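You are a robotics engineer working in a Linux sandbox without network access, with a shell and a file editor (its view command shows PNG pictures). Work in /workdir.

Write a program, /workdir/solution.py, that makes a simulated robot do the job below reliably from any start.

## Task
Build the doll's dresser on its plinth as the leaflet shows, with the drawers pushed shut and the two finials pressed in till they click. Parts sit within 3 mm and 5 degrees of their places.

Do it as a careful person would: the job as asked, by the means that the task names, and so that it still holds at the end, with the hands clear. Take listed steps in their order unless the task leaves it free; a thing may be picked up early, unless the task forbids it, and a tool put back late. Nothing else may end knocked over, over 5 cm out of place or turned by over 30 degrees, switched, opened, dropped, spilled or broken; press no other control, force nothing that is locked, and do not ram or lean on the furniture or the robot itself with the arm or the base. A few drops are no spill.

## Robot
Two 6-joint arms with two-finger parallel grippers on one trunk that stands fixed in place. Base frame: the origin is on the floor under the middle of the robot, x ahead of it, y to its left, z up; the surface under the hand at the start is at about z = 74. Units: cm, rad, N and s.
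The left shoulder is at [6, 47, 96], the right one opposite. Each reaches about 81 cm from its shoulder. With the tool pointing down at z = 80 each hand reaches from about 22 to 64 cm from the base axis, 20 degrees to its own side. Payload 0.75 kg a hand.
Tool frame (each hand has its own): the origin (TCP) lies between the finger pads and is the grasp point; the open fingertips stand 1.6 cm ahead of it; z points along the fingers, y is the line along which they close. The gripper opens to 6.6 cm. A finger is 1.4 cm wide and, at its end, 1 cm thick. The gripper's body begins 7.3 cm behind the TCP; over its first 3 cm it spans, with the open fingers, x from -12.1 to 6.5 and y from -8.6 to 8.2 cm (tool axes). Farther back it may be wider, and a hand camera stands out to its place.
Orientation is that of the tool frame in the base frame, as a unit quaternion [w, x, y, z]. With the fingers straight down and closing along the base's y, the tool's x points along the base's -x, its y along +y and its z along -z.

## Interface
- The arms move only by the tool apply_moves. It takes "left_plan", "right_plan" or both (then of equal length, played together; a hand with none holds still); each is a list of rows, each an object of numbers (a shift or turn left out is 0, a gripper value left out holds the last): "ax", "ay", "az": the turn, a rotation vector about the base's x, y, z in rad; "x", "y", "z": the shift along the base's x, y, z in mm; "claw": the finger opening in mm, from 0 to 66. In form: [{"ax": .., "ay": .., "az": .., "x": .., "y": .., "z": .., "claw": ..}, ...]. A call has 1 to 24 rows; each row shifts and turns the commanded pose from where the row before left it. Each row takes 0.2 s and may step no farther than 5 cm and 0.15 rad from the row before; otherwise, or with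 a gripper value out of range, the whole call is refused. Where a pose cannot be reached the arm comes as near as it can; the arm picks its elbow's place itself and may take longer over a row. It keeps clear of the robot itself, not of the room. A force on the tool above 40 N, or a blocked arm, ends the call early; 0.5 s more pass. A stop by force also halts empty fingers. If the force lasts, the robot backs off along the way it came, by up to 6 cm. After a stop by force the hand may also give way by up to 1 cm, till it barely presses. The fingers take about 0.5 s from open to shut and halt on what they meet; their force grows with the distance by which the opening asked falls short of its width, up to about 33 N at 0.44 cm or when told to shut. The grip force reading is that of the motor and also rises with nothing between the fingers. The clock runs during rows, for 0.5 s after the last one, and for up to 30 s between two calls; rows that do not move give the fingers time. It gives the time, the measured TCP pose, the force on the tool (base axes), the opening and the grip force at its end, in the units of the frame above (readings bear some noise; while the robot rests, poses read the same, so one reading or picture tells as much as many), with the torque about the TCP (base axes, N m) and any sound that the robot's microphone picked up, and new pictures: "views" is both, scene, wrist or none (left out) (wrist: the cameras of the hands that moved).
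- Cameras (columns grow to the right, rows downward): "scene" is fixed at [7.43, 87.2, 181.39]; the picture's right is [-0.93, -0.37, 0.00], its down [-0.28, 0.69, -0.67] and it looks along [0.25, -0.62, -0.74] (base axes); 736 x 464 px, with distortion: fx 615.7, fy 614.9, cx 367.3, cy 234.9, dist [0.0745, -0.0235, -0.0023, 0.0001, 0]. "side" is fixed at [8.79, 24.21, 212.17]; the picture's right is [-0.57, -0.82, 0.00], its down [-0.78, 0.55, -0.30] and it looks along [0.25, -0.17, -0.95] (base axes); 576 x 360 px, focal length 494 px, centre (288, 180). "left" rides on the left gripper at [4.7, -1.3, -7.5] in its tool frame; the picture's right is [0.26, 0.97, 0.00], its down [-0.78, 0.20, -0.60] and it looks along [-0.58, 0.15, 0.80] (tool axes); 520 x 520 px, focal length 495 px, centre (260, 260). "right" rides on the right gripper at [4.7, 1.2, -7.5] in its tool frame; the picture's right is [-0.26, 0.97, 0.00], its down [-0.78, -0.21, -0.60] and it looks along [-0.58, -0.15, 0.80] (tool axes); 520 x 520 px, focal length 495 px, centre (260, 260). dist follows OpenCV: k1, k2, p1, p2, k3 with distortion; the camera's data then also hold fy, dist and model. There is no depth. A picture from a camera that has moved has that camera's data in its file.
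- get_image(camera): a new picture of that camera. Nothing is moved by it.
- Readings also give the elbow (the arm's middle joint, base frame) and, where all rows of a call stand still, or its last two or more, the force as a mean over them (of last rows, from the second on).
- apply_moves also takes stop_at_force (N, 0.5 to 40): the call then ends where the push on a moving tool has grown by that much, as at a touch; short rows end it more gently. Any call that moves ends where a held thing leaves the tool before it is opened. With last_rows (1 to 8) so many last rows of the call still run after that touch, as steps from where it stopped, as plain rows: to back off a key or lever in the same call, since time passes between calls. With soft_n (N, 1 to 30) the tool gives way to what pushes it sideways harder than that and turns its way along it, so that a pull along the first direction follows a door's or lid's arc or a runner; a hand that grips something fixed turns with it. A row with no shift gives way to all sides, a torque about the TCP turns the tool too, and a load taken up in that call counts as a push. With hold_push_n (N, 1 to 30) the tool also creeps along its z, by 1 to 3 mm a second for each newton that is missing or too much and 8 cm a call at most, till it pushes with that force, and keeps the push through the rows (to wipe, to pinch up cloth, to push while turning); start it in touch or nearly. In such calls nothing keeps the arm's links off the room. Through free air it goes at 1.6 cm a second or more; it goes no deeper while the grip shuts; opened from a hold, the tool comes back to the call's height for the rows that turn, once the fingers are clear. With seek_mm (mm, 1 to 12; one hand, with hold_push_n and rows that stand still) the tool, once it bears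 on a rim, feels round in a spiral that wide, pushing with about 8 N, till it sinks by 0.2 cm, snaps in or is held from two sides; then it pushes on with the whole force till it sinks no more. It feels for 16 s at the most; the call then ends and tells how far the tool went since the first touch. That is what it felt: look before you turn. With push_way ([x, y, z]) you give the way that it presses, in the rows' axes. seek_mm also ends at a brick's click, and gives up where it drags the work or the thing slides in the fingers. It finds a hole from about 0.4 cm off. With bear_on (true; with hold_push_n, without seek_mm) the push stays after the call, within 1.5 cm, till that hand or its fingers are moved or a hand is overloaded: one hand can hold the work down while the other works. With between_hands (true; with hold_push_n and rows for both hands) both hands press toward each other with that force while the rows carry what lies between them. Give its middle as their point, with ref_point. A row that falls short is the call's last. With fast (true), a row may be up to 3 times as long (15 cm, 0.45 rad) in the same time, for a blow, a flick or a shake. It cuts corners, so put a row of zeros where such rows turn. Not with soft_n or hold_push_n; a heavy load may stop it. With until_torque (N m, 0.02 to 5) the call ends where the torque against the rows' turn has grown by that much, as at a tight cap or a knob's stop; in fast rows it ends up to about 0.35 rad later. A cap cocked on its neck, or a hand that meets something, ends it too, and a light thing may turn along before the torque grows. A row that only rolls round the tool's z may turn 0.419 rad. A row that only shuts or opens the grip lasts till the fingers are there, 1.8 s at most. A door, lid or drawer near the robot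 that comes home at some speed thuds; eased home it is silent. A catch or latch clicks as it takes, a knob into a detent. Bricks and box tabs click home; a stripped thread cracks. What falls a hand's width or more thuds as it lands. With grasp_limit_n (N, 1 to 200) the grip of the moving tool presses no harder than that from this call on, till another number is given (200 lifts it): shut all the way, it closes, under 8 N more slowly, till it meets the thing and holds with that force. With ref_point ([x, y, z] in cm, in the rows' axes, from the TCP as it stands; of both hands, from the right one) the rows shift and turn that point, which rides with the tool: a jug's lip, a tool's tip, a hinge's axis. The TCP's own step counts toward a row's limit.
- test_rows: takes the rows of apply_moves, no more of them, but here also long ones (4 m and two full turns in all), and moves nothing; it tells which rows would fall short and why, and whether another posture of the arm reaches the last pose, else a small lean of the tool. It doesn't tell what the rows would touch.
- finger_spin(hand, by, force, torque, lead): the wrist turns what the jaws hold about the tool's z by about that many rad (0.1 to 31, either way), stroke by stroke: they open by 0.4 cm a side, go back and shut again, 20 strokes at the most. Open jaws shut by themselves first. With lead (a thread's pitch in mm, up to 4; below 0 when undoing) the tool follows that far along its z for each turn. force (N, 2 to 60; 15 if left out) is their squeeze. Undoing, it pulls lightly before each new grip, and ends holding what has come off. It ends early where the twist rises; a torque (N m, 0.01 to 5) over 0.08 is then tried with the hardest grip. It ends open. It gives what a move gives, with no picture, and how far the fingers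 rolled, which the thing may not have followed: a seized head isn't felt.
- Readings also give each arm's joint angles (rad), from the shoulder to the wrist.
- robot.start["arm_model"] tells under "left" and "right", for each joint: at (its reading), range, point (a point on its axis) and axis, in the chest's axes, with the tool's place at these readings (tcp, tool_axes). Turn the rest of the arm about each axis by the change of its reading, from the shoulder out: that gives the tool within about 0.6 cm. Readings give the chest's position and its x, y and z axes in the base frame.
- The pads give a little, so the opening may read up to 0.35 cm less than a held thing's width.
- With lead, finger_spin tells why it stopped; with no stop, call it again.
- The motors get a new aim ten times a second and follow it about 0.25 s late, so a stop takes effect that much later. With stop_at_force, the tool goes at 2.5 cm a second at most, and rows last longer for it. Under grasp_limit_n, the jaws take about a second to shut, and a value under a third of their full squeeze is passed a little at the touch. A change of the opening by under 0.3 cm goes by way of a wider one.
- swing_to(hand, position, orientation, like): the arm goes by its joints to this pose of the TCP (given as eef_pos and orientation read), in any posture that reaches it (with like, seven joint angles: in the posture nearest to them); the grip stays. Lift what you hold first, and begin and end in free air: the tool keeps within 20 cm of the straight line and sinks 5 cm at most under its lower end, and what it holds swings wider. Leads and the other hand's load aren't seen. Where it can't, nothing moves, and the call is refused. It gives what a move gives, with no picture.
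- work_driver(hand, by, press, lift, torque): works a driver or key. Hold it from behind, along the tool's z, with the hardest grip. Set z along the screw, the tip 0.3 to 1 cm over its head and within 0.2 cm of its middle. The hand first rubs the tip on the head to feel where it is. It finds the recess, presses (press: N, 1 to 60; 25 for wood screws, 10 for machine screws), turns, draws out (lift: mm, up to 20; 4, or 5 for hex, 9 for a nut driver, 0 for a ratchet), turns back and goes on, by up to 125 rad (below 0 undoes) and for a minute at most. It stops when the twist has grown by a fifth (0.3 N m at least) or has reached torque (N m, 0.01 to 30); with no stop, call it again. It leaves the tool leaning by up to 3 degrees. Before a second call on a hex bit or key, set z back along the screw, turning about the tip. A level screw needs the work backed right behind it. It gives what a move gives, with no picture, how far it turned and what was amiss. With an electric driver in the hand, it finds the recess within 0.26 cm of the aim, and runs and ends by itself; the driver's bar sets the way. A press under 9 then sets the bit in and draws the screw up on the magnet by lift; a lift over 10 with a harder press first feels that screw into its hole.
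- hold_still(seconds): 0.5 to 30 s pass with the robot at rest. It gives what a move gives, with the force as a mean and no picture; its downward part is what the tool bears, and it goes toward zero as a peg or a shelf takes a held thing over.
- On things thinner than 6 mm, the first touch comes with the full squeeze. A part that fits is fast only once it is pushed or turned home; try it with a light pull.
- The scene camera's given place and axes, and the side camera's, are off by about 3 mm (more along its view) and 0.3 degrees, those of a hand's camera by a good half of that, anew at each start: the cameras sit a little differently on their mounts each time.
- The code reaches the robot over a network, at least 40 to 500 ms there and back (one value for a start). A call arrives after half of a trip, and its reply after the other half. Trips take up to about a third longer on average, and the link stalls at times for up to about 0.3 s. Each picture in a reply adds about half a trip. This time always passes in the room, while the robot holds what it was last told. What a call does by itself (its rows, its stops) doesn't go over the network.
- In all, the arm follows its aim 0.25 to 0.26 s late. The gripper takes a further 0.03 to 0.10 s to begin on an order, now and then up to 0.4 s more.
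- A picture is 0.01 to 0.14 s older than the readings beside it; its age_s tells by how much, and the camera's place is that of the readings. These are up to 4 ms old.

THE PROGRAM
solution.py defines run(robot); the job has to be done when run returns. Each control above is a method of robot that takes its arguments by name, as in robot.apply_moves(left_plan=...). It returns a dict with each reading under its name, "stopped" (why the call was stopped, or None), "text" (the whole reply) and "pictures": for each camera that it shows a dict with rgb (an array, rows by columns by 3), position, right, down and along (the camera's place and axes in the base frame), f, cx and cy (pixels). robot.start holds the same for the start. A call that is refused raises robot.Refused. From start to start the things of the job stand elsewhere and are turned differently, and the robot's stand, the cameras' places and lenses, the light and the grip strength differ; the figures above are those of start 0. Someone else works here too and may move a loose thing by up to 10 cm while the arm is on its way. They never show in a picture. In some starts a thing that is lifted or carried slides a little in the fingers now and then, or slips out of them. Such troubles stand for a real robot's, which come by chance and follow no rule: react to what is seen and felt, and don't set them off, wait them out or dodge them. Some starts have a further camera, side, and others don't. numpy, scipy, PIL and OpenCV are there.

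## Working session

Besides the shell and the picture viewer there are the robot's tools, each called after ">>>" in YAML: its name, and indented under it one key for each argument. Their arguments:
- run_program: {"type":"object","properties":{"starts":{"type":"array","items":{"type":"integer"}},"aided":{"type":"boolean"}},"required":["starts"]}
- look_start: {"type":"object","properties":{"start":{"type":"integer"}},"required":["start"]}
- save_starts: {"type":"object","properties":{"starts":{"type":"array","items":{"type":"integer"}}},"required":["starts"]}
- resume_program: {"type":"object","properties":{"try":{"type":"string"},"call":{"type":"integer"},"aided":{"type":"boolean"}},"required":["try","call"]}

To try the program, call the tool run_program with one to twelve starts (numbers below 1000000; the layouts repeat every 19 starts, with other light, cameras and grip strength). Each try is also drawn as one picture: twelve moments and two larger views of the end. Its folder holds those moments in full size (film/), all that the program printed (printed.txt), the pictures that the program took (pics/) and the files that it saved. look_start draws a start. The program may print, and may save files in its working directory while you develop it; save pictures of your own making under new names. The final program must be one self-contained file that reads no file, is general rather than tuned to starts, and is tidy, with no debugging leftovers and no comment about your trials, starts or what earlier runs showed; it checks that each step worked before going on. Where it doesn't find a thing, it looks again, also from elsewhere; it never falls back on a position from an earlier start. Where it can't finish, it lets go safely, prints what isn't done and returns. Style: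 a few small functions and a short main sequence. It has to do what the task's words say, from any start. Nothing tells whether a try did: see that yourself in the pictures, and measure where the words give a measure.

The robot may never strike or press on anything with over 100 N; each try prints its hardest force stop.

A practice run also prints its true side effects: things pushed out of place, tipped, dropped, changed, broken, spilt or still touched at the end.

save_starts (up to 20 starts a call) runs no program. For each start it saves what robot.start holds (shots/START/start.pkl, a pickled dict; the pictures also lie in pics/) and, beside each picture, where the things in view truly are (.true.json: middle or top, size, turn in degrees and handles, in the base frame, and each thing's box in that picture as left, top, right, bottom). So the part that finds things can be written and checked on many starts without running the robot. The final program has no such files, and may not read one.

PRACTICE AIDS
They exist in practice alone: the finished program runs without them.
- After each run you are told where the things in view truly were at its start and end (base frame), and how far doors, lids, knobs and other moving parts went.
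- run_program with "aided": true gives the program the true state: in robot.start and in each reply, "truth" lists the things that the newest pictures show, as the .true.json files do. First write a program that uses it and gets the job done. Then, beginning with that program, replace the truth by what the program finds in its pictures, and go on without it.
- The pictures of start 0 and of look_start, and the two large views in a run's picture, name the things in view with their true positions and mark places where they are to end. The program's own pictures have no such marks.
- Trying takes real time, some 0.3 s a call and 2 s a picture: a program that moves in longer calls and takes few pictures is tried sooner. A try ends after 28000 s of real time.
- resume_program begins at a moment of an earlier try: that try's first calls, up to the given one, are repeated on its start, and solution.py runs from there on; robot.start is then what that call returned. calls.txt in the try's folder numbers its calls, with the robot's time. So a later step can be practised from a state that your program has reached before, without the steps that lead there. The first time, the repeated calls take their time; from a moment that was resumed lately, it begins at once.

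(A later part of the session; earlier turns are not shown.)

```bash
cd /workdir && cat src/d_arm.py src/e_vision.py
```

```text
# ---------------------------------------------------------------- arms

UPPER_ARM, FOREARM, HAND = np.array([5.955, 0, 30]), 30, 19.98
JOINT_RANGE = np.array([(-2.9, -1.7, .45, -2.9, .25, -2.9), (2.9, 1.15, 2.75, 2.9, 1.95, 2.9)])
STIFFNESS = np.array([5000, 26500, 22000, 1000, 4300, 900])
OPEN = 6.6


class Arm:
    """error: what to add to the six joint readings and to the shoulder's place to get the true ones.
    sag, friction: how far a joint comes to rest from its order, in the mean and by its direction."""

    def __init__(self, robot, name, kit):
        start, self.robot, self.name, self.kit = robot.start, robot, name, kit
        self.sign = -1 if name == "left" else 1
        self.base = inv(kit) @ shift(*start["chest position"]) @ shift(6, -47 * self.sign)
        self.error, self.doubt = np.zeros(9), spread(.015, .015, .02, .05, .05, .05, .6, .6, .6)
        self.sag = np.array([0, .02, .014, 0, .002, 0])
        self.friction = np.array([.006, .014, .01, .004, .002, .005])
        self.read(start)
        self.order, self.in_step = self.reading - self.sag, False
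        mount = inv(kit @ self.where) @ camera_pose(start["pictures"][name])
        self.camera = Thing("camera", mount, spread(.15, .15, .2, .003, .003, .003), self)

    def read(self, reply):
        self.reading = np.delete(reply[self.name + "_joint angles"], 2)
        self.opening = reply[self.name + "_opening"]
        self.where = self.tool(self.angles)

    @property
    def angles(self):
        return self.reading + self.error[:6]

    def chain(self, q):
        """The axes and places of the six joints at the angles q, and the tool's pose."""
        R, at = self.base[:3, :3], self.base[:3, 3] + self.error[6:] + np.zeros(np.shape(q)[:-1] + (3,))
        axes, places = [], []
        links = (0 * Z, UPPER_ARM, FOREARM * Z, 0 * Z, 0 * Z, HAND * Z)
        for j, (axis, link) in enumerate(zip((self.sign * Z, Y, Y, self.sign * Z, Y, self.sign * Z), links)):
            R = R @ rotation(axis, q[..., j])
            axes.append(R @ axis)
            places.append(at)
            at = at + R @ link
        return np.stack(axes, -2), np.stack(places, -2), pose(at, R)

    def tool(self, q):
        return self.chain(q)[2]

    def solve(self, T):
        """The joint angles that bring the tool to T; not numbers where there are none."""
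        T = inv(shift(*self.error[6:]) @ self.base) @ T
        x, y, z = np.moveaxis(T[..., :3, 3] - HAND * T[..., :3, 2], -1, 0)
        upper, kink = norm(UPPER_ARM), np.arctan2(UPPER_ARM[0], UPPER_ARM[2])
        bend = np.arccos(np.clip((x * x + y * y + z * z - upper ** 2 - FOREARM ** 2) / (2 * upper * FOREARM), -1, 1))
        waist = np.arctan2(y, x)
        lean = np.arctan2(np.hypot(x, y), z) - np.arctan2(FOREARM * np.sin(bend), upper + FOREARM * np.cos(bend))
        W = rotation(Y, -lean - bend) @ rotation(Z, -waist) @ T[..., :3, :3]
        q = np.stack([self.sign * waist, lean - kink, bend + kink, self.sign * np.arctan2(W[..., 1, 2], W[..., 0, 2]),
                      np.arccos(np.clip(W[..., 2, 2], -1, 1)), self.sign * np.arctan2(W[..., 2, 1], -W[..., 2, 0])], -1)
        return np.where(((q > JOINT_RANGE[0]) & (q < JOINT_RANGE[1])).all(-1, keepdims=True), q, np.nan)

    def twists(self):
        """How the tool shifts and turns with each of the nine errors."""
        axes, places, T = self.chain(self.angles)
        return np.c_[np.c_[np.cross(axes, T[:3, 3] - places), axes].T, np.eye(6, 3)]

    def nudge(self, step):
        self.error = self.error + step
        self.where = self.tool(self.angles)

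    def parts(self):
        """What the cameras may see of this hand."""
        fingers = [Thing((name, side), shift(y=side * self.opening / 2), holder=self)
                   for name in ("fingertip", "finger") for side in (-1, 1)]
        return fingers + [Thing("hand", np.eye(4), holder=self)]

    def get_in_step(self):
        """Makes the standing order known again, as it is not at the start or after a stop."""
        if not self.in_step:
            self.order = self.reading - self.sag
            T = self.kit @ shift(*-self.error[6:]) @ self.tool(self.order)
            self.read(self.robot.swing_to(
                hand=self.name, position=T[:3, 3].tolist(), like=np.insert(self.order, 2, 0).tolist(),
                orientation=np.roll(Rotation.from_matrix(T[:3, :3]).as_quat(), 1).tolist()))
            self.in_step = True

    def rows(self, orders):
        """The rows of apply_moves that lead from the standing order through these."""
        poses, rows = self.kit @ self.tool(np.vstack([self.order, orders])), []
        for A, B in zip(poses, poses[1:]):
            step = step_to(A, B)
            count = int(max(norm(step[:3]) / 4.9, norm(step[3:]) / .145)) + 1
            rows += [dict(zip(("x", "y", "z", "ax", "ay", "az"), (step * (10, 10, 10, 1, 1, 1) / count).tolist()))] * count
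        return rows

    def send(self, orders, opening=None, wait=1):
        rows = self.rows(orders) + [{"x": 0}] * wait
        rows = [row if opening is None else dict(row, claw=10 * opening) for row in rows]
        before, self.order = self.reading, orders[-1]
        for part in np.array_split(rows, (len(rows) + 23) // 24):
            reply = self.robot.apply_moves(**{self.name + "_plan": list(part)})
            self.read(reply)
            if reply["stopped"] or "out of reach" in reply["text"]:
                self.order, self.in_step = self.reading - self.sag, False
                break
        change = norm((self.reading - before) * (1, 1, 1, .5, .5, .5))
        self.doubt = self.doubt + spread(.004, .006, .006, .012, .012, .012, .1, .1, .1) * (change + .002)
        if not self.in_step:
            raise Mishap(f"the {self.name} arm stopped: {reply['stopped'] or reply['text']}")
        return reply

    def follow(self, path, force=None, opening=None):
        """Moves through true joint angles, a row each, leading each joint by its friction; ends pushing with force."""
        path = np.vstack([self.angles, path])
        ahead = path[np.minimum(np.arange(1, len(path)) + 2, len(path) - 1)] - path[np.maximum(np.arange(len(path) - 1) - 4, 0)]
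        sides = np.clip(ahead / .003, -1, 1)
        orders = path[1:] - self.error[:6] - self.sag + self.friction * sides
        if force is not None:
            orders += np.linspace(0, 1, len(path))[1:, None] * (force @ self.twists()[:3, :6]) / STIFFNESS
        reply = self.send(orders, opening)
        return reply, np.where(abs(sides[-1]) == 1, self.angles - path[-1], 0), sides[-1]

    def glide(self, path, opening=None):
        """Follows a path through free air, and learns sag and friction from where the joints end."""
        _, miss, sides = self.follow(path, opening=opening)
        miss = np.clip(miss, -.015, .015)
        self.sag = self.sag + .25 * miss
        self.friction = np.clip(self.friction - .12 * miss * sides, .001, .025)

    def line(self, T, pace=.8):
        """The joint path of a straight move to T, in rows of about pace."""
        step = step_to(self.where, T)
        count = int(max(norm(step[:3]), 12 * norm(step[3:])) / pace) + 2
        path = self.solve(np.array([moved(self.where, step * share) for share in eased(count)]))
        if not (abs(np.diff(np.vstack([self.angles, path]), axis=0)) < .5).all():
            raise Mishap(f"the {self.name} arm cannot go straight there")
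        return path

    def go(self, T, opening=None):
        self.glide(self.line(T), opening)

    def settle(self, T, within=.1, tries=4):
        """Goes to T, and again till the readings say that it is there."""
        for _ in range(tries):
            self.go(T)
            if norm(step_to(self.where, T) * (1, 1, 1, 5, 5, 5)) < within:
                break

    def grip(self, opening):
        """Moves the fingers, while the joints are told to stay where they are."""
        self.send([self.reading - self.sag], opening, wait=4)


def eased(count):
    share = np.arange(1, count + 1) / count
    return share - np.sin(2 * np.pi * share) / (2 * np.pi) * .5


# ---------------------------------------------------------------- seeing

Drawing = collections.namedtuple("Drawing", "near face colours owners hidden")
Edges = collections.namedtuple("Edges", "owner point normal contrast")


def camera_pose(picture):
    axes = Rotation.from_matrix(np.array([picture[k] for k in ("right", "down", "along")]).T)
    return pose(picture["position"], axes.as_matrix())


class View:
    """A picture without distortion, and the camera (a Thing) that took it."""

    def __init__(self, picture, camera):
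        self.rgb, self.camera, self.f = picture["rgb"], camera, picture["f"]
        self.centre = np.array([picture["cx"], picture["cy"]]) - .5
        if "dist" in picture:
            lens = [np.array([(self.f, 0, self.centre[0]), (0, fy, self.centre[1]), (0, 0, 1)])
                    for fy in (picture["fy"], self.f)]
            self.rgb = cv2.undistort(self.rgb, lens[0], np.array(picture["dist"]), None, lens[1])
        self.size = np.array(self.rgb.shape[1::-1])

    def halved(self):
        rgb = cv2.resize(self.rgb, None, fx=.5, fy=.5, interpolation=cv2.INTER_AREA)
        return View(dict(rgb=rgb, f=self.f / 2, **dict(zip(("cx", "cy"), (self.centre + .5) / 2))), self.camera)

    def pixels(self, local):
        return local[..., :2] / local[..., 2:] * self.f + self.centre

    def project(self, points):
        return self.pixels(place(inv(self.camera.where), points))

    def on_plane(self, pixel, point, normal):
        """Where the ray through a pixel meets a plane."""
        C = self.camera.where
        ray = C[:3, :3] @ np.append((pixel - self.centre) / self.f, 1)
        return C[:3, 3] + ray * ((point - C[:3, 3]) @ normal) / (ray @ normal)


def before_lens(corners, nearest=1.5):
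    if corners[:, 2].min() > nearest:
        return corners
    kept = []
    for a, b in zip(corners, np.roll(corners, -1, 0)):
        kept += [a] if a[2] > nearest else []
        kept += [a + (b - a) * (nearest - a[2]) / (b[2] - a[2])] if (a[2] > nearest) != (b[2] > nearest) else []
    return np.reshape(kept, (-1, 3))


def draw(view, things):
    """Which face each pixel should show (0: none), its inverse depth, and where the robot is in the way."""
    near, face = np.zeros(view.size[::-1], np.float32), np.zeros(view.size[::-1], np.int32)
    u, v = [((np.arange(n) - c) / view.f).astype(np.float32) for n, c in zip(view.size, view.centre)]
    colours, owners = [np.full((1, 3), np.nan)], [-1]
    for index, thing in enumerate(things):
        shape, M = thing.shape, inv(view.camera.where) @ thing.where
        normals, first = shape.normals @ M[:3, :3].T, len(owners)
        offsets = (normals * place(M, shape.anchors)).sum(1)
        colours.append(shape.colours * (.72 + .28 * shape.normals @ thing.where[2, :3])[:, None])
        owners += [index] * len(normals)
        corners = place(M, shape.starts)
        if (corners[:, :2] > corners[:, 2:] * (u[-1], v[-1])).all(0).any() or \
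                (corners[:, :2] < corners[:, 2:] * (u[0], v[0])).all(0).any():
            continue
        for i in np.flatnonzero(offsets < -1e-6):
            rings = [view.pixels(r) for r in (before_lens(place(M, r)) for r in shape.rings[i]) if len(r) > 2]
            if not rings:
                continue
            (x0, y0), (x1, y1) = np.clip([rings[0].min(0), rings[0].max(0) + 2], 0, view.size).astype(int)
            if x1 > x0 and y1 > y0:
                outline = [np.round((r - (x0, y0)) * 16).astype(np.int32) for r in rings]
                inside = cv2.fillPoly(np.zeros((y1 - y0, x1 - x0), np.uint8), outline, 1, shift=4)
                a, b, c = (normals[i] / offsets[i]).astype(np.float32)
                plane = a * u[x0:x1] + (b * v[y0:y1, None] + c)
                front = (inside > 0) & (plane > near[y0:y1, x0:x1])
                near[y0:y1, x0:x1][front], face[y0:y1, x0:x1][front] = plane[front], first + i
    owners = np.array(owners)
    robot = np.array([is_robot(thing) for thing in things] + [False])[owners][face]
    return Drawing(near, face, np.vstack(colours), owners, cv2.dilate(robot.astype(np.uint8), np.ones((11, 11))) > 0)


def is_robot(thing):
    return thing.holder is not None and thing.doubt is None


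def visible_edges(view, things):
    """Points on the things' edges that the view should show, with the change of colour across them."""
    drawing, found = draw(view, things), []
    for index, thing in enumerate(things):
        if is_robot(thing) or thing.name == "table":
            continue
        shape, M = thing.shape, inv(view.camera.where) @ thing.where
        A, B = place(M, shape.starts), place(M, shape.ends)
        counts = np.clip(norm(B - A, axis=1) * view.f / np.maximum(A[:, 2] + B[:, 2], 16) / 2.5, 1, 150).astype(int)
        edge = np.repeat(np.arange(len(A)), counts)
        share = ((np.arange(len(edge)) - np.repeat(np.cumsum(counts) - counts, counts) + .5) / counts[edge])[:, None]
        local = A[edge] + share * (B - A)[edge]
        at = view.pixels(np.maximum(local, (-np.inf, -np.inf, 1)))
        keep = (local[:, 2] > 2) & (at > 5).all(1) & (at < view.size - 6).all(1)
        edge, share, local, at = edge[keep], share[keep], local[keep], at[keep]
        normal = unit(view.pixels(local + .01 * unit(B - A)[edge]) - at)[:, ::-1] * (-1, 1)
        far_in, inner, outer, far_out = [tuple(np.round(at + d * normal).astype(int).T[::-1]) for d in (-2.5, -1.5, 1.5, 2.7)]
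        own, beyond = shape.face_of[edge] + np.argmax(drawing.owners == index), drawing.face[outer]
        keep = (drawing.face[far_in] == own) & (drawing.face[inner] == own) & (beyond != own) & ~drawing.hidden[inner]
        keep &= (beyond == drawing.face[far_out]) & (drawing.near[outer] * (local[:, 2] - .25) < 1)
        points = shape.starts[edge] + share * (shape.ends - shape.starts)[edge]
        contrast = np.nan_to_num(drawing.colours[beyond] - drawing.colours[own])
        found.append([a[keep] for a in (np.full(len(edge), index), points, normal, contrast)])
    return Edges(*map(np.concatenate, zip(*found)))


def edge_points(things, edges):
    poses = np.array([thing.where for thing in things])[edges.owner]
    return (poses[:, :3, :3] @ edges.point[..., None])[..., 0] + poses[:, :3, 3]


def match(view, things, edges, radius):
    """For each edge point the best fitting edge of the picture within radius pixels, and its strength."""
    if not len(edges.owner):
        return np.zeros((0, 2)), np.zeros(0)
    at, steps = view.project(edge_points(things, edges)), np.arange(-radius - 1, radius + 1.01, .5)
    grid = (at[:, None] + steps[:, None] * edges.normal[:, None]).astype(np.float32)
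    smooth = cv2.GaussianBlur(view.rgb.astype(np.float32), (0, 0), max(.7, radius / 10))
    colours = cv2.remap(smooth, grid, None, cv2.INTER_LINEAR, borderMode=cv2.BORDER_REPLICATE)
    change = colours[:, 2:] - colours[:, :-2]
    size, as_expected = norm(change, axis=2), np.maximum((change * unit(edges.contrast)[:, None]).sum(2), 0)
    strength = np.where(norm(edges.contrast, axis=1)[:, None] > 25, as_expected ** 2 / (size + 1e-3), .4 * size)
    before, here, after = strength[:, :-2], strength[:, 1:-1], strength[:, 2:]
    merit = ((here >= before) & (here > after)) * np.sqrt(here) * np.exp(-(steps[2:-2] / radius) ** 2)
    best = np.arange(len(at)), merit.argmax(1)
    between = .25 * (before - after)[best] / np.minimum((before + after - 2 * here)[best], -1e-6)
    offset = steps[2:-2][best[1]] + np.clip(between, -.5, .5)
    return at + offset[:, None] * edges.normal, (merit[best] > 0) * np.clip((here[best] - 3) / 20, 0, 1)


def misses_and_slopes(view, things, edges, targets, free):
    """How far in pixels each edge point lies off its match, and how that changes with each free number."""
    points, C = edge_points(things, edges), view.camera.where
    local = place(inv(C), points)
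    miss = ((targets - view.pixels(local)) * edges.normal).sum(1)
    slope = np.c_[edges.normal, -(edges.normal * local[:, :2]).sum(1) / local[:, 2]] * view.f / local[:, 2:] @ C[:3, :3].T
    columns = []
    for body in free:
        carries = np.array([body in (thing, thing.holder) for thing in things], float)[edges.owner]
        carries -= body in (view.camera, view.camera.holder)
        columns.append(carries[:, None] * np.c_[slope, np.cross(points - body.where[:3, 3], slope)] @ body.twists())
    return miss, np.hstack(columns)


def fit(views, things, free, rounds=((14, 9), (6, 4), (3,)), head_start=0):
    """Moves the free arms, cameras and things, within their doubts, till their edges lie on the pictures'."""
    prior, cuts = block_diag(*[inv(body.doubt) for body in free]), np.cumsum([len(body.doubt) for body in free])
    total = np.zeros(len(prior)) + head_start
    for radii in rounds:
        outlines = [visible_edges(view, things) for view in views]
        for radius in radii:
            matches = [match(view, things, edges, radius) for view, edges in zip(views, outlines)]
            for _ in range(3):
                weight, pull, tally = prior.copy(), -prior @ total, np.zeros((2, len(things)))
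                for view, edges, (targets, strength) in zip(views, outlines, matches):
                    miss, slopes = misses_and_slopes(view, things, edges, targets, free)
                    weighted = slopes.T * (strength / (1 + (miss / (radius / 5)) ** 2) / max(2, radius / 3) ** 2)
                    weight, pull = weight + weighted @ slopes, pull + weighted @ miss
                    tally += [np.bincount(edges.owner, w, len(things)) for w in (None, (abs(miss) < 1) & (strength > .05))]
                step = np.linalg.solve(weight, pull)
                total += step
                for body, part in zip(free, np.split(step, cuts)):
                    body.nudge(part)
    for thing, counts in zip(things, tally.T):
        thing.edges_in_view, thing.edges_found = counts
    doubts = inv(weight)
    return [doubts[end - len(body.doubt):end, end - len(body.doubt):end] for body, end in zip(free, cuts)]


def rough_aim(view, things, body):
    """The step of body, which carries the camera, that best lays a blurred drawing on the picture."""
    def detail(rgb):
        small = np.log(cv2.resize(rgb.astype(np.float32), None, fx=.5, fy=.5, interpolation=cv2.INTER_AREA) + 20)
        return cv2.GaussianBlur(small, (0, 0), .8) - cv2.GaussianBlur(small, (0, 0), 4)

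    half, C = view.halved(), view.camera.where
    drawing = draw(half, things)
    riding = np.array([thing.holder is body for thing in things] + [False])[drawing.owners][drawing.face]
    usable = cv2.erode(np.uint8(~(drawing.hidden | riding))[::2, ::2], np.ones((5, 5)))[..., None]
    expected = detail(np.nan_to_num(drawing.colours, nan=150)[drawing.face]) * usable
    actual = cv2.copyMakeBorder(detail(half.rgb) * usable, *[20] * 4, cv2.BORDER_CONSTANT)
    twists, ahead = body.twists(), C[:3, 3] + 30 * C[:3, 2] - body.where[:3, 3]
    slide = C[:3, :2].T @ (twists[:3] + np.cross(twists[3:].T, ahead).T) * -view.f / 4 / 30
    slopes = np.vstack([slide, np.degrees(C[:3, 2] @ twists[3:])])
    doubt = slopes @ body.doubt @ slopes.T + np.eye(3) * .3
    shifts, options = np.moveaxis(np.mgrid[-20:21, -20:21][::-1], 0, -1), []
    for roll in np.linspace(-2.4, 2.4, 9) * np.sqrt(doubt[2, 2]):
        rolled = cv2.warpAffine(expected, cv2.getRotationMatrix2D(tuple(half.centre / 2), roll, 1), expected.shape[1::-1])
        change = np.dstack([shifts, np.full(shifts.shape[:2], roll)])
        merit = cv2.matchTemplate(actual, rolled, cv2.TM_CCORR) * np.exp(-(change @ inv(doubt) * change).sum(2) / 80)
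        options.append((merit.max(), *change.reshape(-1, 3)[merit.argmax()]))
    return body.doubt @ slopes.T @ inv(doubt) @ max(options)[1:]
```

```bash
cd /workdir && cat src/f_cell.py src/g_room.py
```

```text
# ---------------------------------------------------------------- finding things

RESTS = [turn(X, a) for a in (0, 180, 90, -90)] + [turn(Y, a) for a in (90, -90)]


def resting_poses(shape, yaw_step):
    """The ways in which a part can lie on the mat, at the origin."""
    for rest in RESTS:
        corners = place(rest, shape.starts)
        height = -corners[:, 2].min()
        foot = np.ptp(corners[corners[:, 2] < .05 - height], axis=0)
        if foot[:2].max() > height and (foot[:2].min() > height or np.ptp(corners[:, 2]) < 1.5):
            yield from (shift(z=height) @ turn(Z, yaw) @ rest for yaw in range(0, 360, yaw_step))


def tint(rgb):
    """Colour without brightness, as two numbers."""
    r, g, b = np.moveaxis(np.log(rgb + 12.).astype(np.float32), -1, 0)
    return np.stack([r - g, (r + g) / 2 - b], -1)


class Misfit:
    """Where a view shows other colours than the known things should give, and what would explain that."""

    def __init__(self, view, things):
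        self.view = view.halved()
        self.drawing = draw(self.view, things)
        self.actual, expected = tint(self.view.rgb), tint(self.drawing.colours)[self.drawing.face]
        self.usable = (self.drawing.face > 0) & ~self.drawing.hidden
        for name in ("mat", "table"):
            ground = self.usable & np.isin(self.drawing.owners[self.drawing.face], [i for i, t in enumerate(things) if t.name == name])
            if ground.sum() > 2000:
                expected[ground] += np.median((self.actual - expected)[ground], axis=0).clip(-.25, .25)
        self.error = np.where(self.usable, np.minimum(np.square(self.actual - expected).sum(2), .25), 0)

    def spots(self, count):
        """The middles of the largest patches that are not explained."""
        patches = cv2.morphologyEx(np.uint8(self.error > .06), cv2.MORPH_OPEN, np.ones((4, 4)))
        _, _, stats, middles = cv2.connectedComponentsWithStats(patches)
        return [middles[i] for i in np.argsort(-stats[1:, 4])[:count] + 1 if stats[i, 4] > 40]

    def best_near(self, name, T, normal, reach):
        """How much a part explains at best when slid from T over a plane by up to reach pixels, and its pose then."""
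        drawing = draw(self.view, [Thing(name, T)])
        shown = np.uint8((drawing.face > 0) & ((drawing.near > .9 * self.drawing.near) | self.drawing.hidden))
        x, y, width, height = cv2.boundingRect(shown)
        if not width:
            return 0, T
        tints, gain = np.round(tint(drawing.colours)[drawing.face[y:y + height, x:x + width]] * 3), 0
        shown, window = shown[y:y + height, x:x + width] > 0, np.s_[y:y + height + 2 * reach, x:x + width + 2 * reach]
        for kind in np.unique(tints[shown], axis=0):
            mask = shown & (tints == kind).all(2)
            colour = tint(drawing.colours)[drawing.face[y:y + height, x:x + width][mask]].mean(0)
            after = np.minimum(np.square(self.actual - colour).sum(2) * .5, .25) * self.usable
            gain = gain + cv2.matchTemplate(np.pad(np.float32(self.error - after), reach)[window], np.float32(mask), cv2.TM_CCORR)
        pixel = self.view.project(T[:3, 3]) + np.array(np.unravel_index(gain.argmax(), gain.shape))[::-1] - reach
        return gain.max(), pose(self.view.on_plane(pixel, T[:3, 3], normal), T[:3, :3])


def find_kit(picture):
    """The kit's frame in the robot's, from the green mat and what is fixed on it, or None."""
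    given, height = camera_pose(picture), 76.5
    view = View(picture, Thing("camera", given, spread(2, 2, 2, .01, .01, .03)))
    grid = np.moveaxis(np.mgrid[0:110:.5, -80:80:.5, height:height + 1][..., 0], 0, -1)
    from_above = cv2.remap(view.rgb, np.float32(view.project(grid)), None, cv2.INTER_LINEAR)
    redness, yellowness = np.moveaxis(tint(from_above), -1, 0)
    green = np.float32((redness < -.12) & (yellowness > -.12) & (from_above[..., 1] > 35))
    outline, options = np.moveaxis(np.mgrid[-42:42:.5, -42:42:.5, 0:1][..., 0], 0, -1), []
    for yaw in range(-45, 46):
        beyond = (abs(place(shift(6) @ turn(Z, -yaw), outline.reshape(-1, 3))[:, :2]) - (15, 34)).max(1)
        fits = cv2.matchTemplate(green, np.float32((beyond < 0) - 1. * ((beyond > 0) & (beyond < 3))).reshape(168, 168), cv2.TM_CCORR)
        options.append((fits.max(), yaw, *np.unravel_index(fits.argmax(), fits.shape)))
    _, yaw, row, column = max(options)
    view.camera.pose = inv(shift(*grid[row + 84, column + 84]) @ turn(Z, yaw)) @ given
    things = [Thing(name, np.eye(4)) for name in ("mat", "table")] + [Thing(name, shift(*at)) for name, *at in HOLDERS]
    fit([view], things, [view.camera], ((8, 6), (4, 3), (3,)))
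    kit = given @ inv(view.camera.pose)
    if sum(thing.edges_found - .4 * thing.edges_in_view for thing in things) > 0:
        return pose(kit[:3, 3], rotation(Z, np.arctan2(kit[1, 0], kit[0, 0])))


class Cell:
    """The arms and all that is known to be around them."""

    def __init__(self, robot, kit):
        self.robot = robot
        self.arms = [Arm(robot, name, kit) for name in ("left", "right")]
        self.fixtures = [Thing(name, np.eye(4)) for name in ("mat", "table")]
        self.keep_off = [Thing("platform", inv(kit)), Thing("leaflet", shift(11, 0, -1.8) @ turn(Y, 30))]
        self.parts = [Thing(name, shift(*at), IN_HOLDER) for name, *at in HOLDERS]
        self.parts[0].goal = self.parts[0].pose
        self.lost = ["red drawer", "blue drawer"] * 2

    def other(self, arm):
        return self.arms[arm is self.arms[0]]

    def load(self, arm):
        return next((part for part in self.parts if part.holder is arm), None)

    def scenery(self, but=None):
        return self.fixtures + [part for part in self.parts if part is not but] + [p for arm in self.arms for p in arm.parts()]

    def obstacles(self, but=None):
        return self.fixtures + self.keep_off + [part for part in self.parts if part is not but and not part.holder]

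    def photo(self, arm):
        return View(self.robot.get_image(camera=arm.name)["pictures"][arm.name], arm.camera)

    def look(self, *arms):
        """Corrects the arms and the parts by new pictures of these arms' cameras."""
        views, free = [self.photo(arm) for arm in arms], self.arms + self.parts
        head_start = {arm: rough_aim(view, self.scenery(), arm) for arm, view in zip(arms, views)}
        for arm, step in head_start.items():
            arm.nudge(step)
        steps = np.concatenate([head_start.get(body, np.zeros(len(body.doubt))) for body in free])
        for body, doubt in zip(free, fit(views, self.scenery(), free, head_start=steps)):
            body.doubt = doubt + (SETTLED if body in self.parts and body.edges_in_view else 0)
        return views

    def calibrate(self, view):
        """Finds how a hand's camera sits on its mount, by the fingertips in its picture."""
        fingers = view.camera.holder.parts()
        fingers[0].doubt = fingers[1].doubt = SETTLED
        view.camera.doubt, = fit([view], fingers, [view.camera], ((16, 10), (6, 4), (3,)))

    def confirm(self, views, name, guesses, holder=None):
        """The part that the best of these poses leads to when its edges are fitted, if they do fit."""
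        parts = [Thing(name, inv(holder.where) @ T if holder else T, GRIPPED * 4 if holder else ADRIFT, holder) for T in guesses]
        for part in parts:
            fit(views, self.scenery() + [part], [part], ((10, 6), (4, 3)))
        best = max(parts, key=lambda part: 3 * part.edges_found - part.edges_in_view, default=None)
        if best and best.edges_found > max(40, .55 * best.edges_in_view):
            best.doubt = GRIPPED if holder else LET_GO
            self.parts.append(best)
            return best

    def search(self, view, names):
        """Looks in one picture for lost parts of these kinds, lying anyhow."""
        for _ in range(len(self.lost)):
            misfit, options = Misfit(view, self.scenery()), []
            for spot, name in itertools.product(misfit.spots(3), set(names) & set(self.lost)):
                for T in resting_poses(SHAPES[name], 20):
                    at = misfit.view.on_plane(spot, T[:3, 3], Z)
                    at = misfit.view.on_plane(spot, T[:3, 3] - 1.8 * Z * (abs(at[0] + 6) > 15 or abs(at[1]) > 34), Z)
                    options.append((*misfit.best_near(name, pose(at, T[:3, :3]), Z, 20), name))
            options.sort(key=lambda option: -option[0])
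            if not options or options[0][0] <= 0:
                return
            name = options[0][2]
            if not self.confirm([view], name, [T for _, T, kind in options[:6] if kind == name]):
                return
            self.lost.remove(name)


# ---------------------------------------------------------------- keeping clear

BODY_BALLS = np.array([*[(-.4, y, -8.6, 2.9) for y in (-6, -3, 0, 3, 6)], (-9, 0, -11.3, 4), (-5, 0, -11.5, 2.6),
                       (-1, 0, -12, 3.8), (0, 0, -16, 3.8), (0, 0, -20, 4)])
FINGER_BALLS = np.array([(.3, .25, 1, .8), (.15, .85, -.7, 1.3), (-.1, 1.5, -3.1, 2.2), (-.2, 1.7, -5.6, 2.7)])
FINGER_POINTS = np.vstack([np.linspace(*finger_ring(z)[pair], 3 + 2 * (z < 0)) for pair in ([0, 1], [2, 3])
                           for z in (1.64, 1.25, .8, .3, -.2, -.75, -1.3, -1.9, -2.5, -3.2, -4, -4.8)])


def on_both_fingers(rows, opening):
    """Points or balls of one finger, for both fingers at each opening."""
    half = np.asarray(opening, float)[..., None, None] / 2 * np.eye(rows.shape[1])[1]
    return np.concatenate([rows + half, (rows + half) * (1, -1, 1, 1)[:rows.shape[1]]], -2)


def hand_balls(arm, T, opening, fingers=FINGER_BALLS):
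    """The middles and radii of balls that cover the hand at each tool pose."""
    body = np.vstack([BODY_BALLS, (5.3, 1.4 * arm.sign, -8.2, 1.5)])
    balls = np.concatenate([np.broadcast_to(body, (len(T), *body.shape)),
                            on_both_fingers(fingers, np.broadcast_to(opening, len(T)))], 1)
    return place(T, balls[..., :3]), balls[0, :, 3]


def link_balls(places):
    shoulder, elbow, wrist = places[:, 1], places[:, 2], places[:, 4]
    balls = [shoulder + k * (elbow - shoulder) for k in (.35, .55, .8, 1)] + [elbow + k * (wrist - elbow) for k in np.arange(1, 7) / 7]
    return np.stack(balls, 1), np.array([6] * 4 + [4.5] * 6)


def arm_balls(arm, q, opening, **fingers):
    _, places, T = arm.chain(np.reshape(q, (-1, 6)))
    (hand, hand_radii), (links, link_radii) = hand_balls(arm, T, opening, **fingers), link_balls(places)
    return np.concatenate([hand, links], 1), np.r_[hand_radii, link_radii]


def ball_gaps(first, second):
    """The gap between each set of balls of the first and each of the second."""
    (a, a_radii), (b, b_radii) = first, second
    flat_a, flat_b = np.float32(a.reshape(-1, 3)), np.float32(b.reshape(-1, 3))
    squares = np.square(flat_a).sum(1)[:, None] + np.square(flat_b).sum(1) - 2 * flat_a @ flat_b.T
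    distances = np.sqrt(np.maximum(squares, 0)).reshape(*a.shape[:2], *b.shape[:2])
    return ((distances - np.float32(b_radii)).min(3) - a_radii[:, None]).min(1)


def room(points, radii, things, far=3):
    """For each set of balls, the gap to the nearest of the things' boxes."""
    radii, flat = np.broadcast_to(radii, points.shape[:2]).ravel(), np.float32(points.reshape(-1, 3))
    gaps, axes = np.full(len(flat), float(far)), flat.T.copy()
    for thing in things:
        corners, near = place(thing.where, thing.shape.starts), np.arange(len(flat))
        for axis in (2, 1, 0):
            near = near[abs(axes[axis, near] - (corners[:, axis].max() + corners[:, axis].min()) / 2)
                        < np.ptp(corners[:, axis]) / 2 + far + radii[near]]
        local = place(inv(thing.where), flat[near]).T.copy()
        for box in thing.shape.boxes if len(near) else ():
            out = abs(local - box.mean(1)[:, None]) - np.diff(box) / 2
            distance = np.sqrt(np.square(np.maximum(out, 0)).sum(0)) + np.minimum(out.max(0), 0)
            gaps[near] = np.minimum(gaps[near], distance - radii[near])
    return gaps.reshape(points.shape[:2]).min(1)


FINE_FINGERS = np.vstack([np.c_[FINGER_POINTS, np.zeros(len(FINGER_POINTS))], FINGER_BALLS[-1:]])


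def room_for_arm(arm, q, opening, things):
    """The gap between the arm and the things, or the arm's own links, at each posture."""
    if not len(q):
        return np.zeros(0)
    points, radii = arm_balls(arm, q, opening, fingers=FINE_FINGERS)
    hand, links = points[:, :len(BODY_BALLS) + 1], points[:, -10:-3]
    own = norm(hand[:, :, None] - links[:, None], axis=3) - radii[:hand.shape[1], None] - radii[-10:-3]
    return np.minimum(room(points, radii, things), own.min((1, 2)) + 1)


def strain(q):
    """What a posture costs for being near the joints' limits."""
    margin = np.minimum(q - JOINT_RANGE[0], JOINT_RANGE[1] - q)
    return np.nan_to_num(8 * np.square(np.maximum(.35 - margin, 0)).sum(-1), nan=np.inf)


def tightness(gap, least=.03, enough=.6):
    return np.where(gap < least, np.inf, 2 * np.square(np.maximum(1 - gap / enough, 0)))


def way_through(cell, arm, goal, opening):
    """Joint waypoints from where the arm is to goal that keep clear of everything, or None."""
    load, other = cell.load(arm), cell.other(arm)
    things = cell.obstacles() + [part for part in cell.parts if part.holder is other]
    in_the_way = arm_balls(other, other.angles, other.opening)

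    def gaps(q):
        found = np.minimum(room_for_arm(arm, q, opening, things), ball_gaps(arm_balls(arm, q, opening), in_the_way)[:, 0] - .7)
        return np.minimum(found, room(place(arm.tool(q) @ load.pose, load.shape.points), 0, things)) if load else found

    ends = np.array([arm.angles, goal])
    end_gaps, end_places = np.minimum(gaps(ends), 2), arm.tool(ends)[:, :3, 3]

    def clear(q):
        from_ends = norm(arm.tool(q)[:, None, :3, 3] - end_places, axis=2)
        return gaps(q) > np.minimum((end_gaps - .25 + .2 * from_ends).min(1), 2)

    def sweep(a, b):
        return abs(a - b) @ (55, 55, 40, 15, 20, 8)

    lifts = [shift(-back, 0, up) for back in (0, 4, 10) for up in (0, 3, 7, 13, 20)][1:]
    near = [arm.solve(np.array([lift @ T for lift in lifts] + [T @ shift(z=-k) for k in (3, 7)])) for T in arm.tool(ends)]
    anywhere = ends[0] + dice.random((80, 1)) * (ends[1] - ends[0]) + dice.normal((0, -.25, .1, 0, 0, 0), .25, (80, 6))
    nodes = np.vstack(near + [anywhere])
    nodes = nodes[np.isfinite(strain(nodes))]
    nodes = np.vstack([ends, nodes[clear(nodes)]])
    lengths, checked = sweep(nodes[:, None], nodes) + 6, set()
    for _ in range(150):
        before = dijkstra(lengths, indices=1, return_predecessors=True)[1]
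        if before[0] < 0:
            break
        route = [0]
        while route[-1] != 1:
            route.append(before[route[-1]])
        for a, b in set(zip(route, route[1:])) - checked:
            if not clear(np.linspace(nodes[a], nodes[b], int(lengths[a, b] / 1.3))).all():
                lengths[a, b] = lengths[b, a] = 0
                break
            checked.add((a, b))
        else:
            return nodes[route]


def travel(cell, arm, goal, opening=None):
    """Takes an arm through free air to the joint angles goal; the other one steps aside if need be."""
    if not np.isfinite(goal).all():
        raise Mishap(f"out of the {arm.name} arm's reach")
    arm.get_in_step()
    other, width = cell.other(arm), max(arm.opening, opening or 0)
    waypoints = way_through(cell, arm, goal, width)
    if waypoints is None and not cell.load(other) and norm(other.angles - RESTING) > .3:
        travel(cell, other, RESTING)
        waypoints = way_through(cell, arm, goal, width)
    if waypoints is None:
        raise Mishap(f"no free way for the {arm.name} arm")
    pace, path = (2.2, .09) if cell.load(arm) else (3.5, .12), []
    for a, b in zip(waypoints, waypoints[1:]):
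        poses = arm.tool(np.linspace(a, b, 9))
        length = sum(abs(step_to(A, B)) for A, B in zip(poses, poses[1:]))
        count = int(1.4 * max(norm(length[:3]) / pace[0], norm(length[3:]) / pace[1], abs(b - a).max() / .2)) + 2
        path += [a + share * (b - a) for share in eased(count)] + [b]
    arm.glide(path, opening)


RESTING = np.array([.3, -.35, 1.9, 0, 1.5, .3])


def viewpoint(cell, arm, target, distances, beside=None, from_side=unit(np.array([-1, -.4, .6]))):
    """Joint angles from which the arm's camera sees target past the balls beside, preferably from from_side."""
    choices = np.array(list(itertools.product(range(0, 360, 15), range(10, 90, 12), range(0, 360, 45), distances)))
    bearing, rise, roll, distance = choices.T
    cameras = shift(*target) @ turn(Z, bearing) @ turn(Y, 90 + rise) @ turn(Z, roll) @ pose(-distance[:, None] * Z)
    q = arm.solve(cameras @ inv(arm.camera.pose))
    cost = strain(q) + distance / 8 + 2 * norm(cameras[:, :3, 2] + from_side, axis=1) + .3 * abs(np.nan_to_num(q) - arm.angles).sum(1)
    best = np.argsort(cost)[:400]
    best = best[np.isfinite(cost[best])]
    cost = cost[best] + tightness(room_for_arm(arm, q[best], OPEN, cell.obstacles()), 2, 3)
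    if beside and len(best):
        cost += tightness(ball_gaps(arm_balls(arm, q[best], OPEN), beside).min(1), 2.5, 6)
        marks = target + 2.5 * np.vstack([0 * Z, np.eye(3), -np.eye(3), 2 * Y, -2 * Y])
        rays = marks[:, None] + np.linspace(.05, .9, 12)[:, None] * (cameras[best, None, None, :3, 3] - marks[:, None])
        blocked = ball_gaps((rays.reshape(-1, 12, 3), np.zeros(12)), (beside[0][:1], beside[1])) < 0
        cost += 4 * blocked.reshape(len(best), -1).mean(1)
    if not np.isfinite(cost).any():
        raise Mishap(f"no view for the {arm.name} camera")
    return q[best[cost.argmin()]]
```

```bash
cd /workdir && cat src/h_plan.py src/i_skills.py src/j_main.py
```

```text
# ---------------------------------------------------------------- choosing grips

# Where a part may be pinched: the axis of closing, the width, the places, and what such a grip costs.
PINCHES = {
    "cupboard side": [(Y, .6, itertools.product((-1.4, 0, 1.2), [0], (-2, -1, 1.3, 2.6)), 0),
                      (X, 4.5, itertools.product([0], (-.3, 0, .3), (-1.5, 1.5)), 2)],
    "rack side": [(Y, .6, itertools.product((-.4, .4), [0], (-2.5, .15, 2.6, 3.3)), 0),
                  (X, 2.4, itertools.product([0], (-.3, 0, .3), (-2.5, .15, 2.8)), 2)],
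    "drawer shelf": [(X, 4.5, itertools.product([0], (-4.5, -3, -1.5, 1.5, 3, 4.5), (-.3, 0, .3)), 0)],
    "worktop": [(X, 5.8, itertools.product([0], range(-6, 7, 2), (-.15, .15)), 0)],
    "cornice": [(X, 3.7, itertools.product([0], range(-6, 7, 2), (-.15, .15)), 0)],
    "plate shelf": [(X, 2.4, itertools.product([0], (-5, 0, 5), (-.3, 0, .3)), 0),
                    (Z, .6, itertools.product([-.55], (-3, -1.5, 0, 1.5, 3), [0]), 0)],
    "back panel": [(X, .5, [*itertools.product([0], (-3.5, 0, 3.5), (-6.5, 6.5)), *itertools.product([0], (-3.5, 3.5), (-3, 3))], 0)],
    "red drawer": [(Y, 5.5, itertools.product((-1.2, -.6, .6), [0], (-.3, .5)), 0),
                   (X, 4.5, itertools.product([.65], (-1.9, 1.9), (-.3, .5)), .5)],
    "finial": [(Y, 1.4, [(0, 0, .45)], 0)],
}
PINCHES = {name: [(axis, width, list(spots), cost) for axis, width, spots, cost in ways] for name, ways in PINCHES.items()}
PINCHES["blue drawer"] = PINCHES["red drawer"]
PAD = np.array([.33, 0, 1.2])
BACK_OFF, PUT_DOWN_COST, HANDOVER_COST = 3.5, 3, 3

Grips = collections.namedtuple("Grips", "tool width cost")
Berth = collections.namedtuple("Berth", "pose way length")
Leg = collections.namedtuple("Leg", "arm tool width")


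def clear_of(width):
    return np.minimum(width + 1, OPEN)


@functools.cache
def grips_for(name):
    """The tool's poses in the part's frame at which the fingers can pinch it."""
    found = []
    for axis, width, spots, cost in PINCHES[name]:
        for spot, side, angle in itertools.product(spots, (1, -1), np.radians(range(0, 360, 10))):
            along = rotation(axis, angle) @ np.roll(axis, 1)
            T = pose(spot, np.c_[np.cross(side * axis, along), side * axis, along]) @ shift(*-PAD)
            found.append((T, width, cost + .06 * norm(spot)))
    tool, width, cost = map(np.array, zip(*found))
    depth = ((tool[:, None, :3, 3] - SHAPES[name].points) * tool[:, None, :3, 2]).sum(2)
    within = abs(place(inv(tool), SHAPES[name].points)[..., 0]) < 2
    fine = np.where(within, depth, 0).max(1) < 4.5
    return Grips(tool[fine], width[fine], (cost + .1 * np.maximum(np.where(within, depth, 0).max(1), 0))[fine])


def berth_costs(arm, name, berth, grips, things=None, among=True):
    """What each grip costs for taking a part from a berth or bringing it there; without things, by reach alone."""
    cost, tried = np.full(len(grips.tool), np.inf), np.flatnonzero(np.broadcast_to(among, len(grips.tool)))
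    tried = tried[np.isfinite(strain(arm.solve(berth.pose @ grips.tool[tried])))]
    at, width = berth.pose @ grips.tool[tried], grips.width[tried]
    visits = [(at @ shift(z=-BACK_OFF), OPEN + 0 * width), (at @ shift(z=-1.5), clear_of(width)), (at, clear_of(width))]
    visits += [(shift(*-berth.way * berth.length * share) @ at, width) for share in (.3, .6, 1)]
    q = arm.solve(np.array([T for T, _ in visits]))
    looking_up = np.maximum((at @ arm.camera.pose)[:, 2, 2] + .4, 0)
    cost[tried] = strain(q).max(0) + looking_up + np.where(np.ptp(np.nan_to_num(q), axis=0).max(1) < 1.5, 0, np.inf)
    for k in (2, 0, 5, 1, 3, 4) if things else ():
        left = np.isfinite(cost[tried])
        gaps = room_for_arm(arm, q[k, left], visits[k][1][left], things + [Thing(name, berth.pose)] * (k < 3))
        cost[tried[left]] += tightness(gaps) / 3
    return cost


def free_berths(cell, part):
    """Places on the mat, in the reach of both arms, where the part could be laid down."""
    spots = np.array([(x, y, 1) for x in range(-17, -5) for y in range(-26, 26)], float)
    things, berths = cell.obstacles(but=part), []
    raised = [Thing("mat", shift(z=0))] + things[2:]
    space = room(spots[:, None] + 6 * Z * 0, 0, things[2:], 9)
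    holders = SHAPES["mat"].boxes[1:]
    space = np.minimum(space, norm(np.maximum(abs(spots[:, None] - holders.mean(2)) - np.ptp(holders, axis=2) / 2, 0), axis=2).min(1))
    distance = np.max([norm(spots - arm.base[:3, 3], axis=1) for arm in cell.arms], 0)
    merit = np.minimum(space, 7) - .15 * distance
    for _ in range(3):
        spot = spots[merit.argmax()]
        merit[norm(spots - spot, axis=1) < 6] = -np.inf
        for T in resting_poses(part.shape, 30):
            T = shift(*spot[:2]) @ T
            points = place(T, part.shape.points)
            if points[:, 0].min() > -20 and room(np.maximum(points, (-np.inf, -np.inf, .6))[None], 0, things)[0] > .5:
                berths.append(Berth(T, -Z, 2.5))
    return berths


def handover_costs(giver, taker, grips, given, taken):
    """What it costs for the two hands to hold the part at once, for each pair of grips."""
    balls = [hand_balls(arm, grips.tool[which], clear_of(grips.width[which])) for arm, which in ((giver, given), (taker, taken))]
    facing = grips.tool[given, :3, 2] @ grips.tool[taken, :3, 2].T
    return HANDOVER_COST + tightness(ball_gaps(*balls), 1.2, 3.5) + np.where(facing < .5, abs(facing + .2), np.inf)


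def one_more_leg(cell, part, grips, to_go, so_far, berths):
    """The cost to the goal of each arm and grip, if the part is regripped once more, and how that is done."""
    costs = {arm: np.full(len(grips.tool), np.inf) for arm in cell.arms}
    how = {arm: np.full(len(grips.tool), None) for arm in cell.arms}

    def offer(arm, cost, ways):
        for index in np.flatnonzero(cost + grips.cost < costs[arm]):
            costs[arm][index], how[arm][index] = cost[index] + grips.cost[index], ways(index)

    for giver in cell.arms:
        taker, given = cell.other(giver), np.flatnonzero(np.isfinite(so_far[giver]))
        taken = np.argsort(to_go[taker])[:min(400, np.isfinite(to_go[taker]).sum())]
        if len(given) and len(taken):
            pairs = np.full((len(grips.tool), len(taken)), np.inf)
            for some in np.array_split(given, len(given) // 100 + 1):
                pairs[some] = handover_costs(giver, taker, grips, some, taken) + to_go[taker][taken]
            best = taken[pairs.argmin(1)]
            offer(giver, pairs.min(1), lambda index: Leg(taker, grips.tool[best[index]], grips.width[best[index]]))

    def by_way_of(berth, things):
        downward = (berth.pose @ grips.tool)[:, 2, 2] < -.3
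        onward = min((berth_costs(arm, part.name, berth, grips, things, downward & np.isfinite(to_go[arm])) + to_go[arm]).min()
                     for arm in cell.arms)
        return {arm: PUT_DOWN_COST + onward + berth_costs(
            arm, part.name, berth, grips, things, downward & np.isfinite(so_far[arm] + onward)) for arm in cell.arms}

    hopes = [min((cost + so_far[arm]).min() for arm, cost in by_way_of(berth, None).items()) for berth in berths]
    for k in np.argsort(hopes)[:min(12, np.isfinite(hopes).sum())]:
        for arm, cost in by_way_of(berths[k], cell.obstacles(but=part)).items():
            offer(arm, cost, lambda index: berths[k])
    return costs, how


def way_out(part, step):
    """The berth in which a part lies: it comes out of the dresser as it went in, and else upward."""
    offset = part.where[:3, 3] - step.goal[:3, 3]
    if norm(np.cross(offset, step.way)) < .8 and -offset @ step.way < step.gates[0]:
        return Berth(part.where, step.way, step.gates[0] + 1 + offset @ step.way)
    return Berth(part.where, -Z, max(2.2, 3.5 - place(part.where, part.shape.starts)[:, 2].min()))


def plan(cell, part, step, shunned=()):
    """The cost of bringing a part to its goal, the grip to begin with, and what to do with it:
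    a Leg to hand it over to, a Berth to lay it in, or None to fit it in."""
    grips, things = grips_for(part.name), cell.obstacles(but=part)
    if part.holder:
        grips = Grips(*[np.concatenate([column, [now]]) for column, now in zip(grips, (inv(part.pose), part.width, 0))])
        so_far = {arm: np.r_[np.full(len(grips.tool) - 1, np.inf), 0 if arm is part.holder else np.inf] for arm in cell.arms}
    else:
        so_far = {arm: berth_costs(arm, part.name, way_out(part, step), grips, things) for arm in cell.arms}
    goal = Berth(shift(*-step.way * step.short) @ step.goal, step.way, step.gates[0] + 1.2 - step.short)
    off_line = norm(np.cross(place(grips.tool, PAD[None])[:, 0], step.way), axis=1)
    to_go = {arm: berth_costs(arm, part.name, goal, grips, things) + grips.cost + .2 * off_line for arm in cell.arms}
    how, options = {arm: np.full(len(grips.tool), None) for arm in cell.arms}, []
    for legs in (1, 2, 3):
        for arm in cell.arms:
            total = so_far[arm] + to_go[arm]
            options.append((total.min(), Leg(arm, grips.tool[total.argmin()], grips.width[total.argmin()]), how[arm][total.argmin()]))
        best = min(options, key=lambda option: option[0])
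        if best[0] < 3.5 * legs + 1 or legs == 3:
            return best
        if legs == 1:
            berths, direct = free_berths(cell, part), to_go
            to_go, how = one_more_leg(cell, part, grips, direct, so_far, berths)
        else:
            anyhow = {arm: np.zeros(len(grips.tool)) for arm in cell.arms}
            to_go, how = one_more_leg(cell, part, grips, one_more_leg(cell, part, grips, direct, anyhow, berths)[0], so_far, berths)


# ---------------------------------------------------------------- handling

LOOKOUTS = [(0, -7, 22), (1, -7, -24), (0, -9, 3), (1, -7, -8), (0, 4, 20), (1, 4, -20), (0, -18, 26), (1, -18, -26),
            (0, -18, 0), (0, 6, 0), (0, -4, 38), (1, -4, -38)]


def check(cell, *arms):
    """Looks; a part that is not where it was is sought in the same pictures."""
    views = cell.look(*arms)
    for part in [part for part in cell.parts if part.missed and part.goal is None and not part.holder]:
        cell.parts.remove(part)
        cell.lost.append(part.name)
    for view in views if cell.lost else ():
        cell.search(view, cell.lost)
    return views


def survey(cell, done):
    """Looks over the mat, place by place, till done() says so."""
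    for index, x, y in LOOKOUTS:
        if done():
            break
        arm = cell.arms[index]
        if not cell.load(arm):
            travel(cell, arm, viewpoint(cell, arm, np.array([x, y, 0.]), (34, 40), from_side=unit(np.array([-.5, -.3 * arm.sign, 1]))), OPEN)
            view, = check(cell, arm)
            if arm.camera.doubt[2, 2] > .1 ** 2:
                cell.calibrate(view)


def take(cell, part, leg):
    """Closes a hand on a part, where it lies or where the other hand holds it."""
    arm, planned = leg.arm, part.where
    travel(cell, arm, arm.solve(planned @ leg.tool @ shift(z=-BACK_OFF)), OPEN)
    for _ in range(3):
        check(cell, arm, *[part.holder] * bool(part.holder))
        if part not in cell.parts or not part.seen or norm(step_to(planned, part.where) * (1, 1, 1, 6, 6, 6)) > 2:
            raise Mishap(f"the {part.name} is not where it was")
        before = part.where @ leg.tool @ shift(z=-BACK_OFF)
        near_enough = norm(step_to(arm.where, before)[:3]) < 1
        arm.go(before @ shift(z=.5 * near_enough))
        if near_enough:
            break
    arm.go(part.where @ leg.tool @ shift(z=-.5), clear_of(leg.width))
    arm.settle(part.where @ leg.tool, .15, 3)
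    arm.grip(0)
    if not leg.width - .4 < arm.opening < leg.width + .7:
        found = arm.opening
        back_off(arm, leg.width)
        raise Mishap(f"the fingers closed to {found} on the {part.name}")


def back_off(arm, width):
    arm.grip(clear_of(width))
    arm.go(arm.where @ shift(z=-BACK_OFF))


def hold(part, leg):
    part.holder, part.pose, part.width, part.doubt = leg.arm, inv(leg.tool), leg.width, GRIPPED


def pick_up(cell, part, leg, berth):
    take(cell, part, leg)
    hold(part, leg)
    leg.arm.glide(leg.arm.line(shift(*-berth.way * berth.length) @ leg.arm.where, .4))


def let_go(part):
    arm = part.holder
    part.pass_to(None, LET_GO)
    back_off(arm, part.width)


def meeting(cell, part, leg):
    """The holder's joint angles at which the other hand can best take the part over."""
    giver, count = part.holder, 6000
    tools = np.array([inv(part.pose), leg.tool])
    middle = np.mean([arm.base[:3, 3] for arm in cell.arms], 0)
    at = np.c_[dice.uniform(-17, -8, count), middle[1] + dice.uniform(-8, 8, count), dice.uniform(9, 20, count)]
    poses = pose(at, Rotation.random(count, random_state=dice).as_matrix()) @ shift(*-tools[:, :3, 3].mean(0))
    visits = [(arm, arm.solve(poses @ tool @ shift(z=-back))) for arm, tool in zip((giver, leg.arm), tools) for back in (0, BACK_OFF)]
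    cost = sum(strain(q) + .05 * np.square(np.nan_to_num(q[:, 3])) for _, q in visits) + at[:, 2] / 10
    cost += sum(np.maximum((poses @ tool @ arm.camera.pose)[:, 2, 2] + .4, 0) for arm, tool in zip((giver, leg.arm), tools))
    best = np.argsort(cost)[:min(200, np.isfinite(cost).sum())]
    if len(best):
        gaps = [room_for_arm(arm, q[best], OPEN, cell.obstacles()) for arm, q in visits]
        gaps.append(room(place(poses[best], part.shape.points), 0, cell.obstacles()))
        gaps.append(.8 + ball_gaps(arm_balls(giver, visits[0][1][best], clear_of(part.width)),
                                   arm_balls(leg.arm, visits[2][1][best], clear_of(leg.width))).diagonal())
        cost = cost[best] + tightness(np.min(gaps, 0), 1.8, 3)
        if np.isfinite(cost).any():
            return visits[0][1][best[cost.argmin()]]
    raise Mishap(f"the hands cannot meet with the {part.name}")


def hand_over(cell, part, leg):
    giver, width = part.holder, part.width
    travel(cell, giver, meeting(cell, part, leg))
    take(cell, part, leg)
    giver.grip(clear_of(width))
    hold(part, leg)
    giver.go(giver.where @ shift(z=-BACK_OFF - 1))


def lay_down(cell, part, berth):
    arm = part.holder
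    travel(cell, arm, arm.solve(shift(z=berth.length) @ berth.pose @ inv(part.pose)))
    check(cell, arm)
    arm.go(shift(z=.5) @ berth.pose @ inv(part.pose))
    arm.follow(arm.line(shift(z=-.15) @ berth.pose @ inv(part.pose), .25))
    let_go(part)


def target(cell, step):
    """The step's goal, shifted as the parts are that it meets."""
    mates = [part for part in cell.parts if part.name in step.mates and part.goal is not None]
    touches = [np.clip(place(inv(mate.goal), step.goal[:3, 3]), mate.shape.low, mate.shape.high) for mate in mates]
    return shift(*np.mean([place(mate.pose, p) - place(mate.goal, p) for mate, p in zip(mates, touches)], 0)) @ step.goal


def still_to_go(cell, part, step):
    return step_to(part.where, target(cell, step))[:3] @ step.way


def fit_in(cell, part, step):
    """Leads a held part through its gates, while the other hand's camera watches too."""
    arm, watcher = part.holder, cell.other(part.holder)

    def tool(before):
        return shift(*-step.way * before) @ target(cell, step) @ inv(part.pose)

    def watch():
        check(cell, arm, watcher)
        if not part.seen:
            raise Mishap(f"the {part.name} has shifted in the fingers")

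    travel(cell, arm, arm.solve(tool(step.gates[0] + 1.2)))
    busy = arm_balls(arm, arm.solve(np.array([tool(step.gates[0] + 1.2), tool(0), tool(0) @ shift(z=-BACK_OFF)])), OPEN)
    joint = step.goal[:3, 3] + step.way * (np.ptp(part.shape.starts @ step.way) / 2 - step.gates[0])
    travel(cell, watcher, viewpoint(cell, watcher, joint, (20, 24, 29, 35), busy), OPEN)
    part.doubt = GRIPPED
    watch()
    for gate in step.gates:
        move = arm.settle if gate == step.gates[0] else lambda T: arm.follow(arm.line(T, .4))
        for attempt in range(8):
            move(tool(gate + .3))
            if attempt % 2 == 0:
                watch()
                move(tool(gate + .3))
            arm.follow(arm.line(tool(gate - .5), .25), 2 * step.way)
            if still_to_go(cell, part, step) < gate - .3:
                break
        else:
            raise Mishap(f"the {part.name} does not go in")
    arm.follow(arm.line(tool(step.short), .3), 4 * step.way * (not step.short))
    watch()
    let_go(part)
    check(cell, arm, watcher)


# ---------------------------------------------------------------- the job

def build(cell, step):
    """Brings one part to its place."""
    for _ in range(6):
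        parts = [part for part in cell.parts if part.name == step.name and part.goal is None]
        parts = [part for part in parts if part.holder] or parts
        (cost, leg, then), part = min(((plan(cell, part, step), part) for part in parts), key=lambda option: option[0][0])
        if not part.holder:
            pick_up(cell, part, leg, way_out(part, step))
        if then is None:
            fit_in(cell, part, step)
            part.goal = step.goal
            return
        (hand_over if isinstance(then, Leg) else lay_down)(cell, part, then)


def run(robot):
    cell = Cell(robot, find_kit(robot.start["pictures"]["scene"]))
    survey(cell, lambda: not cell.lost)
    for step in STEPS:
        build(cell, step)
```

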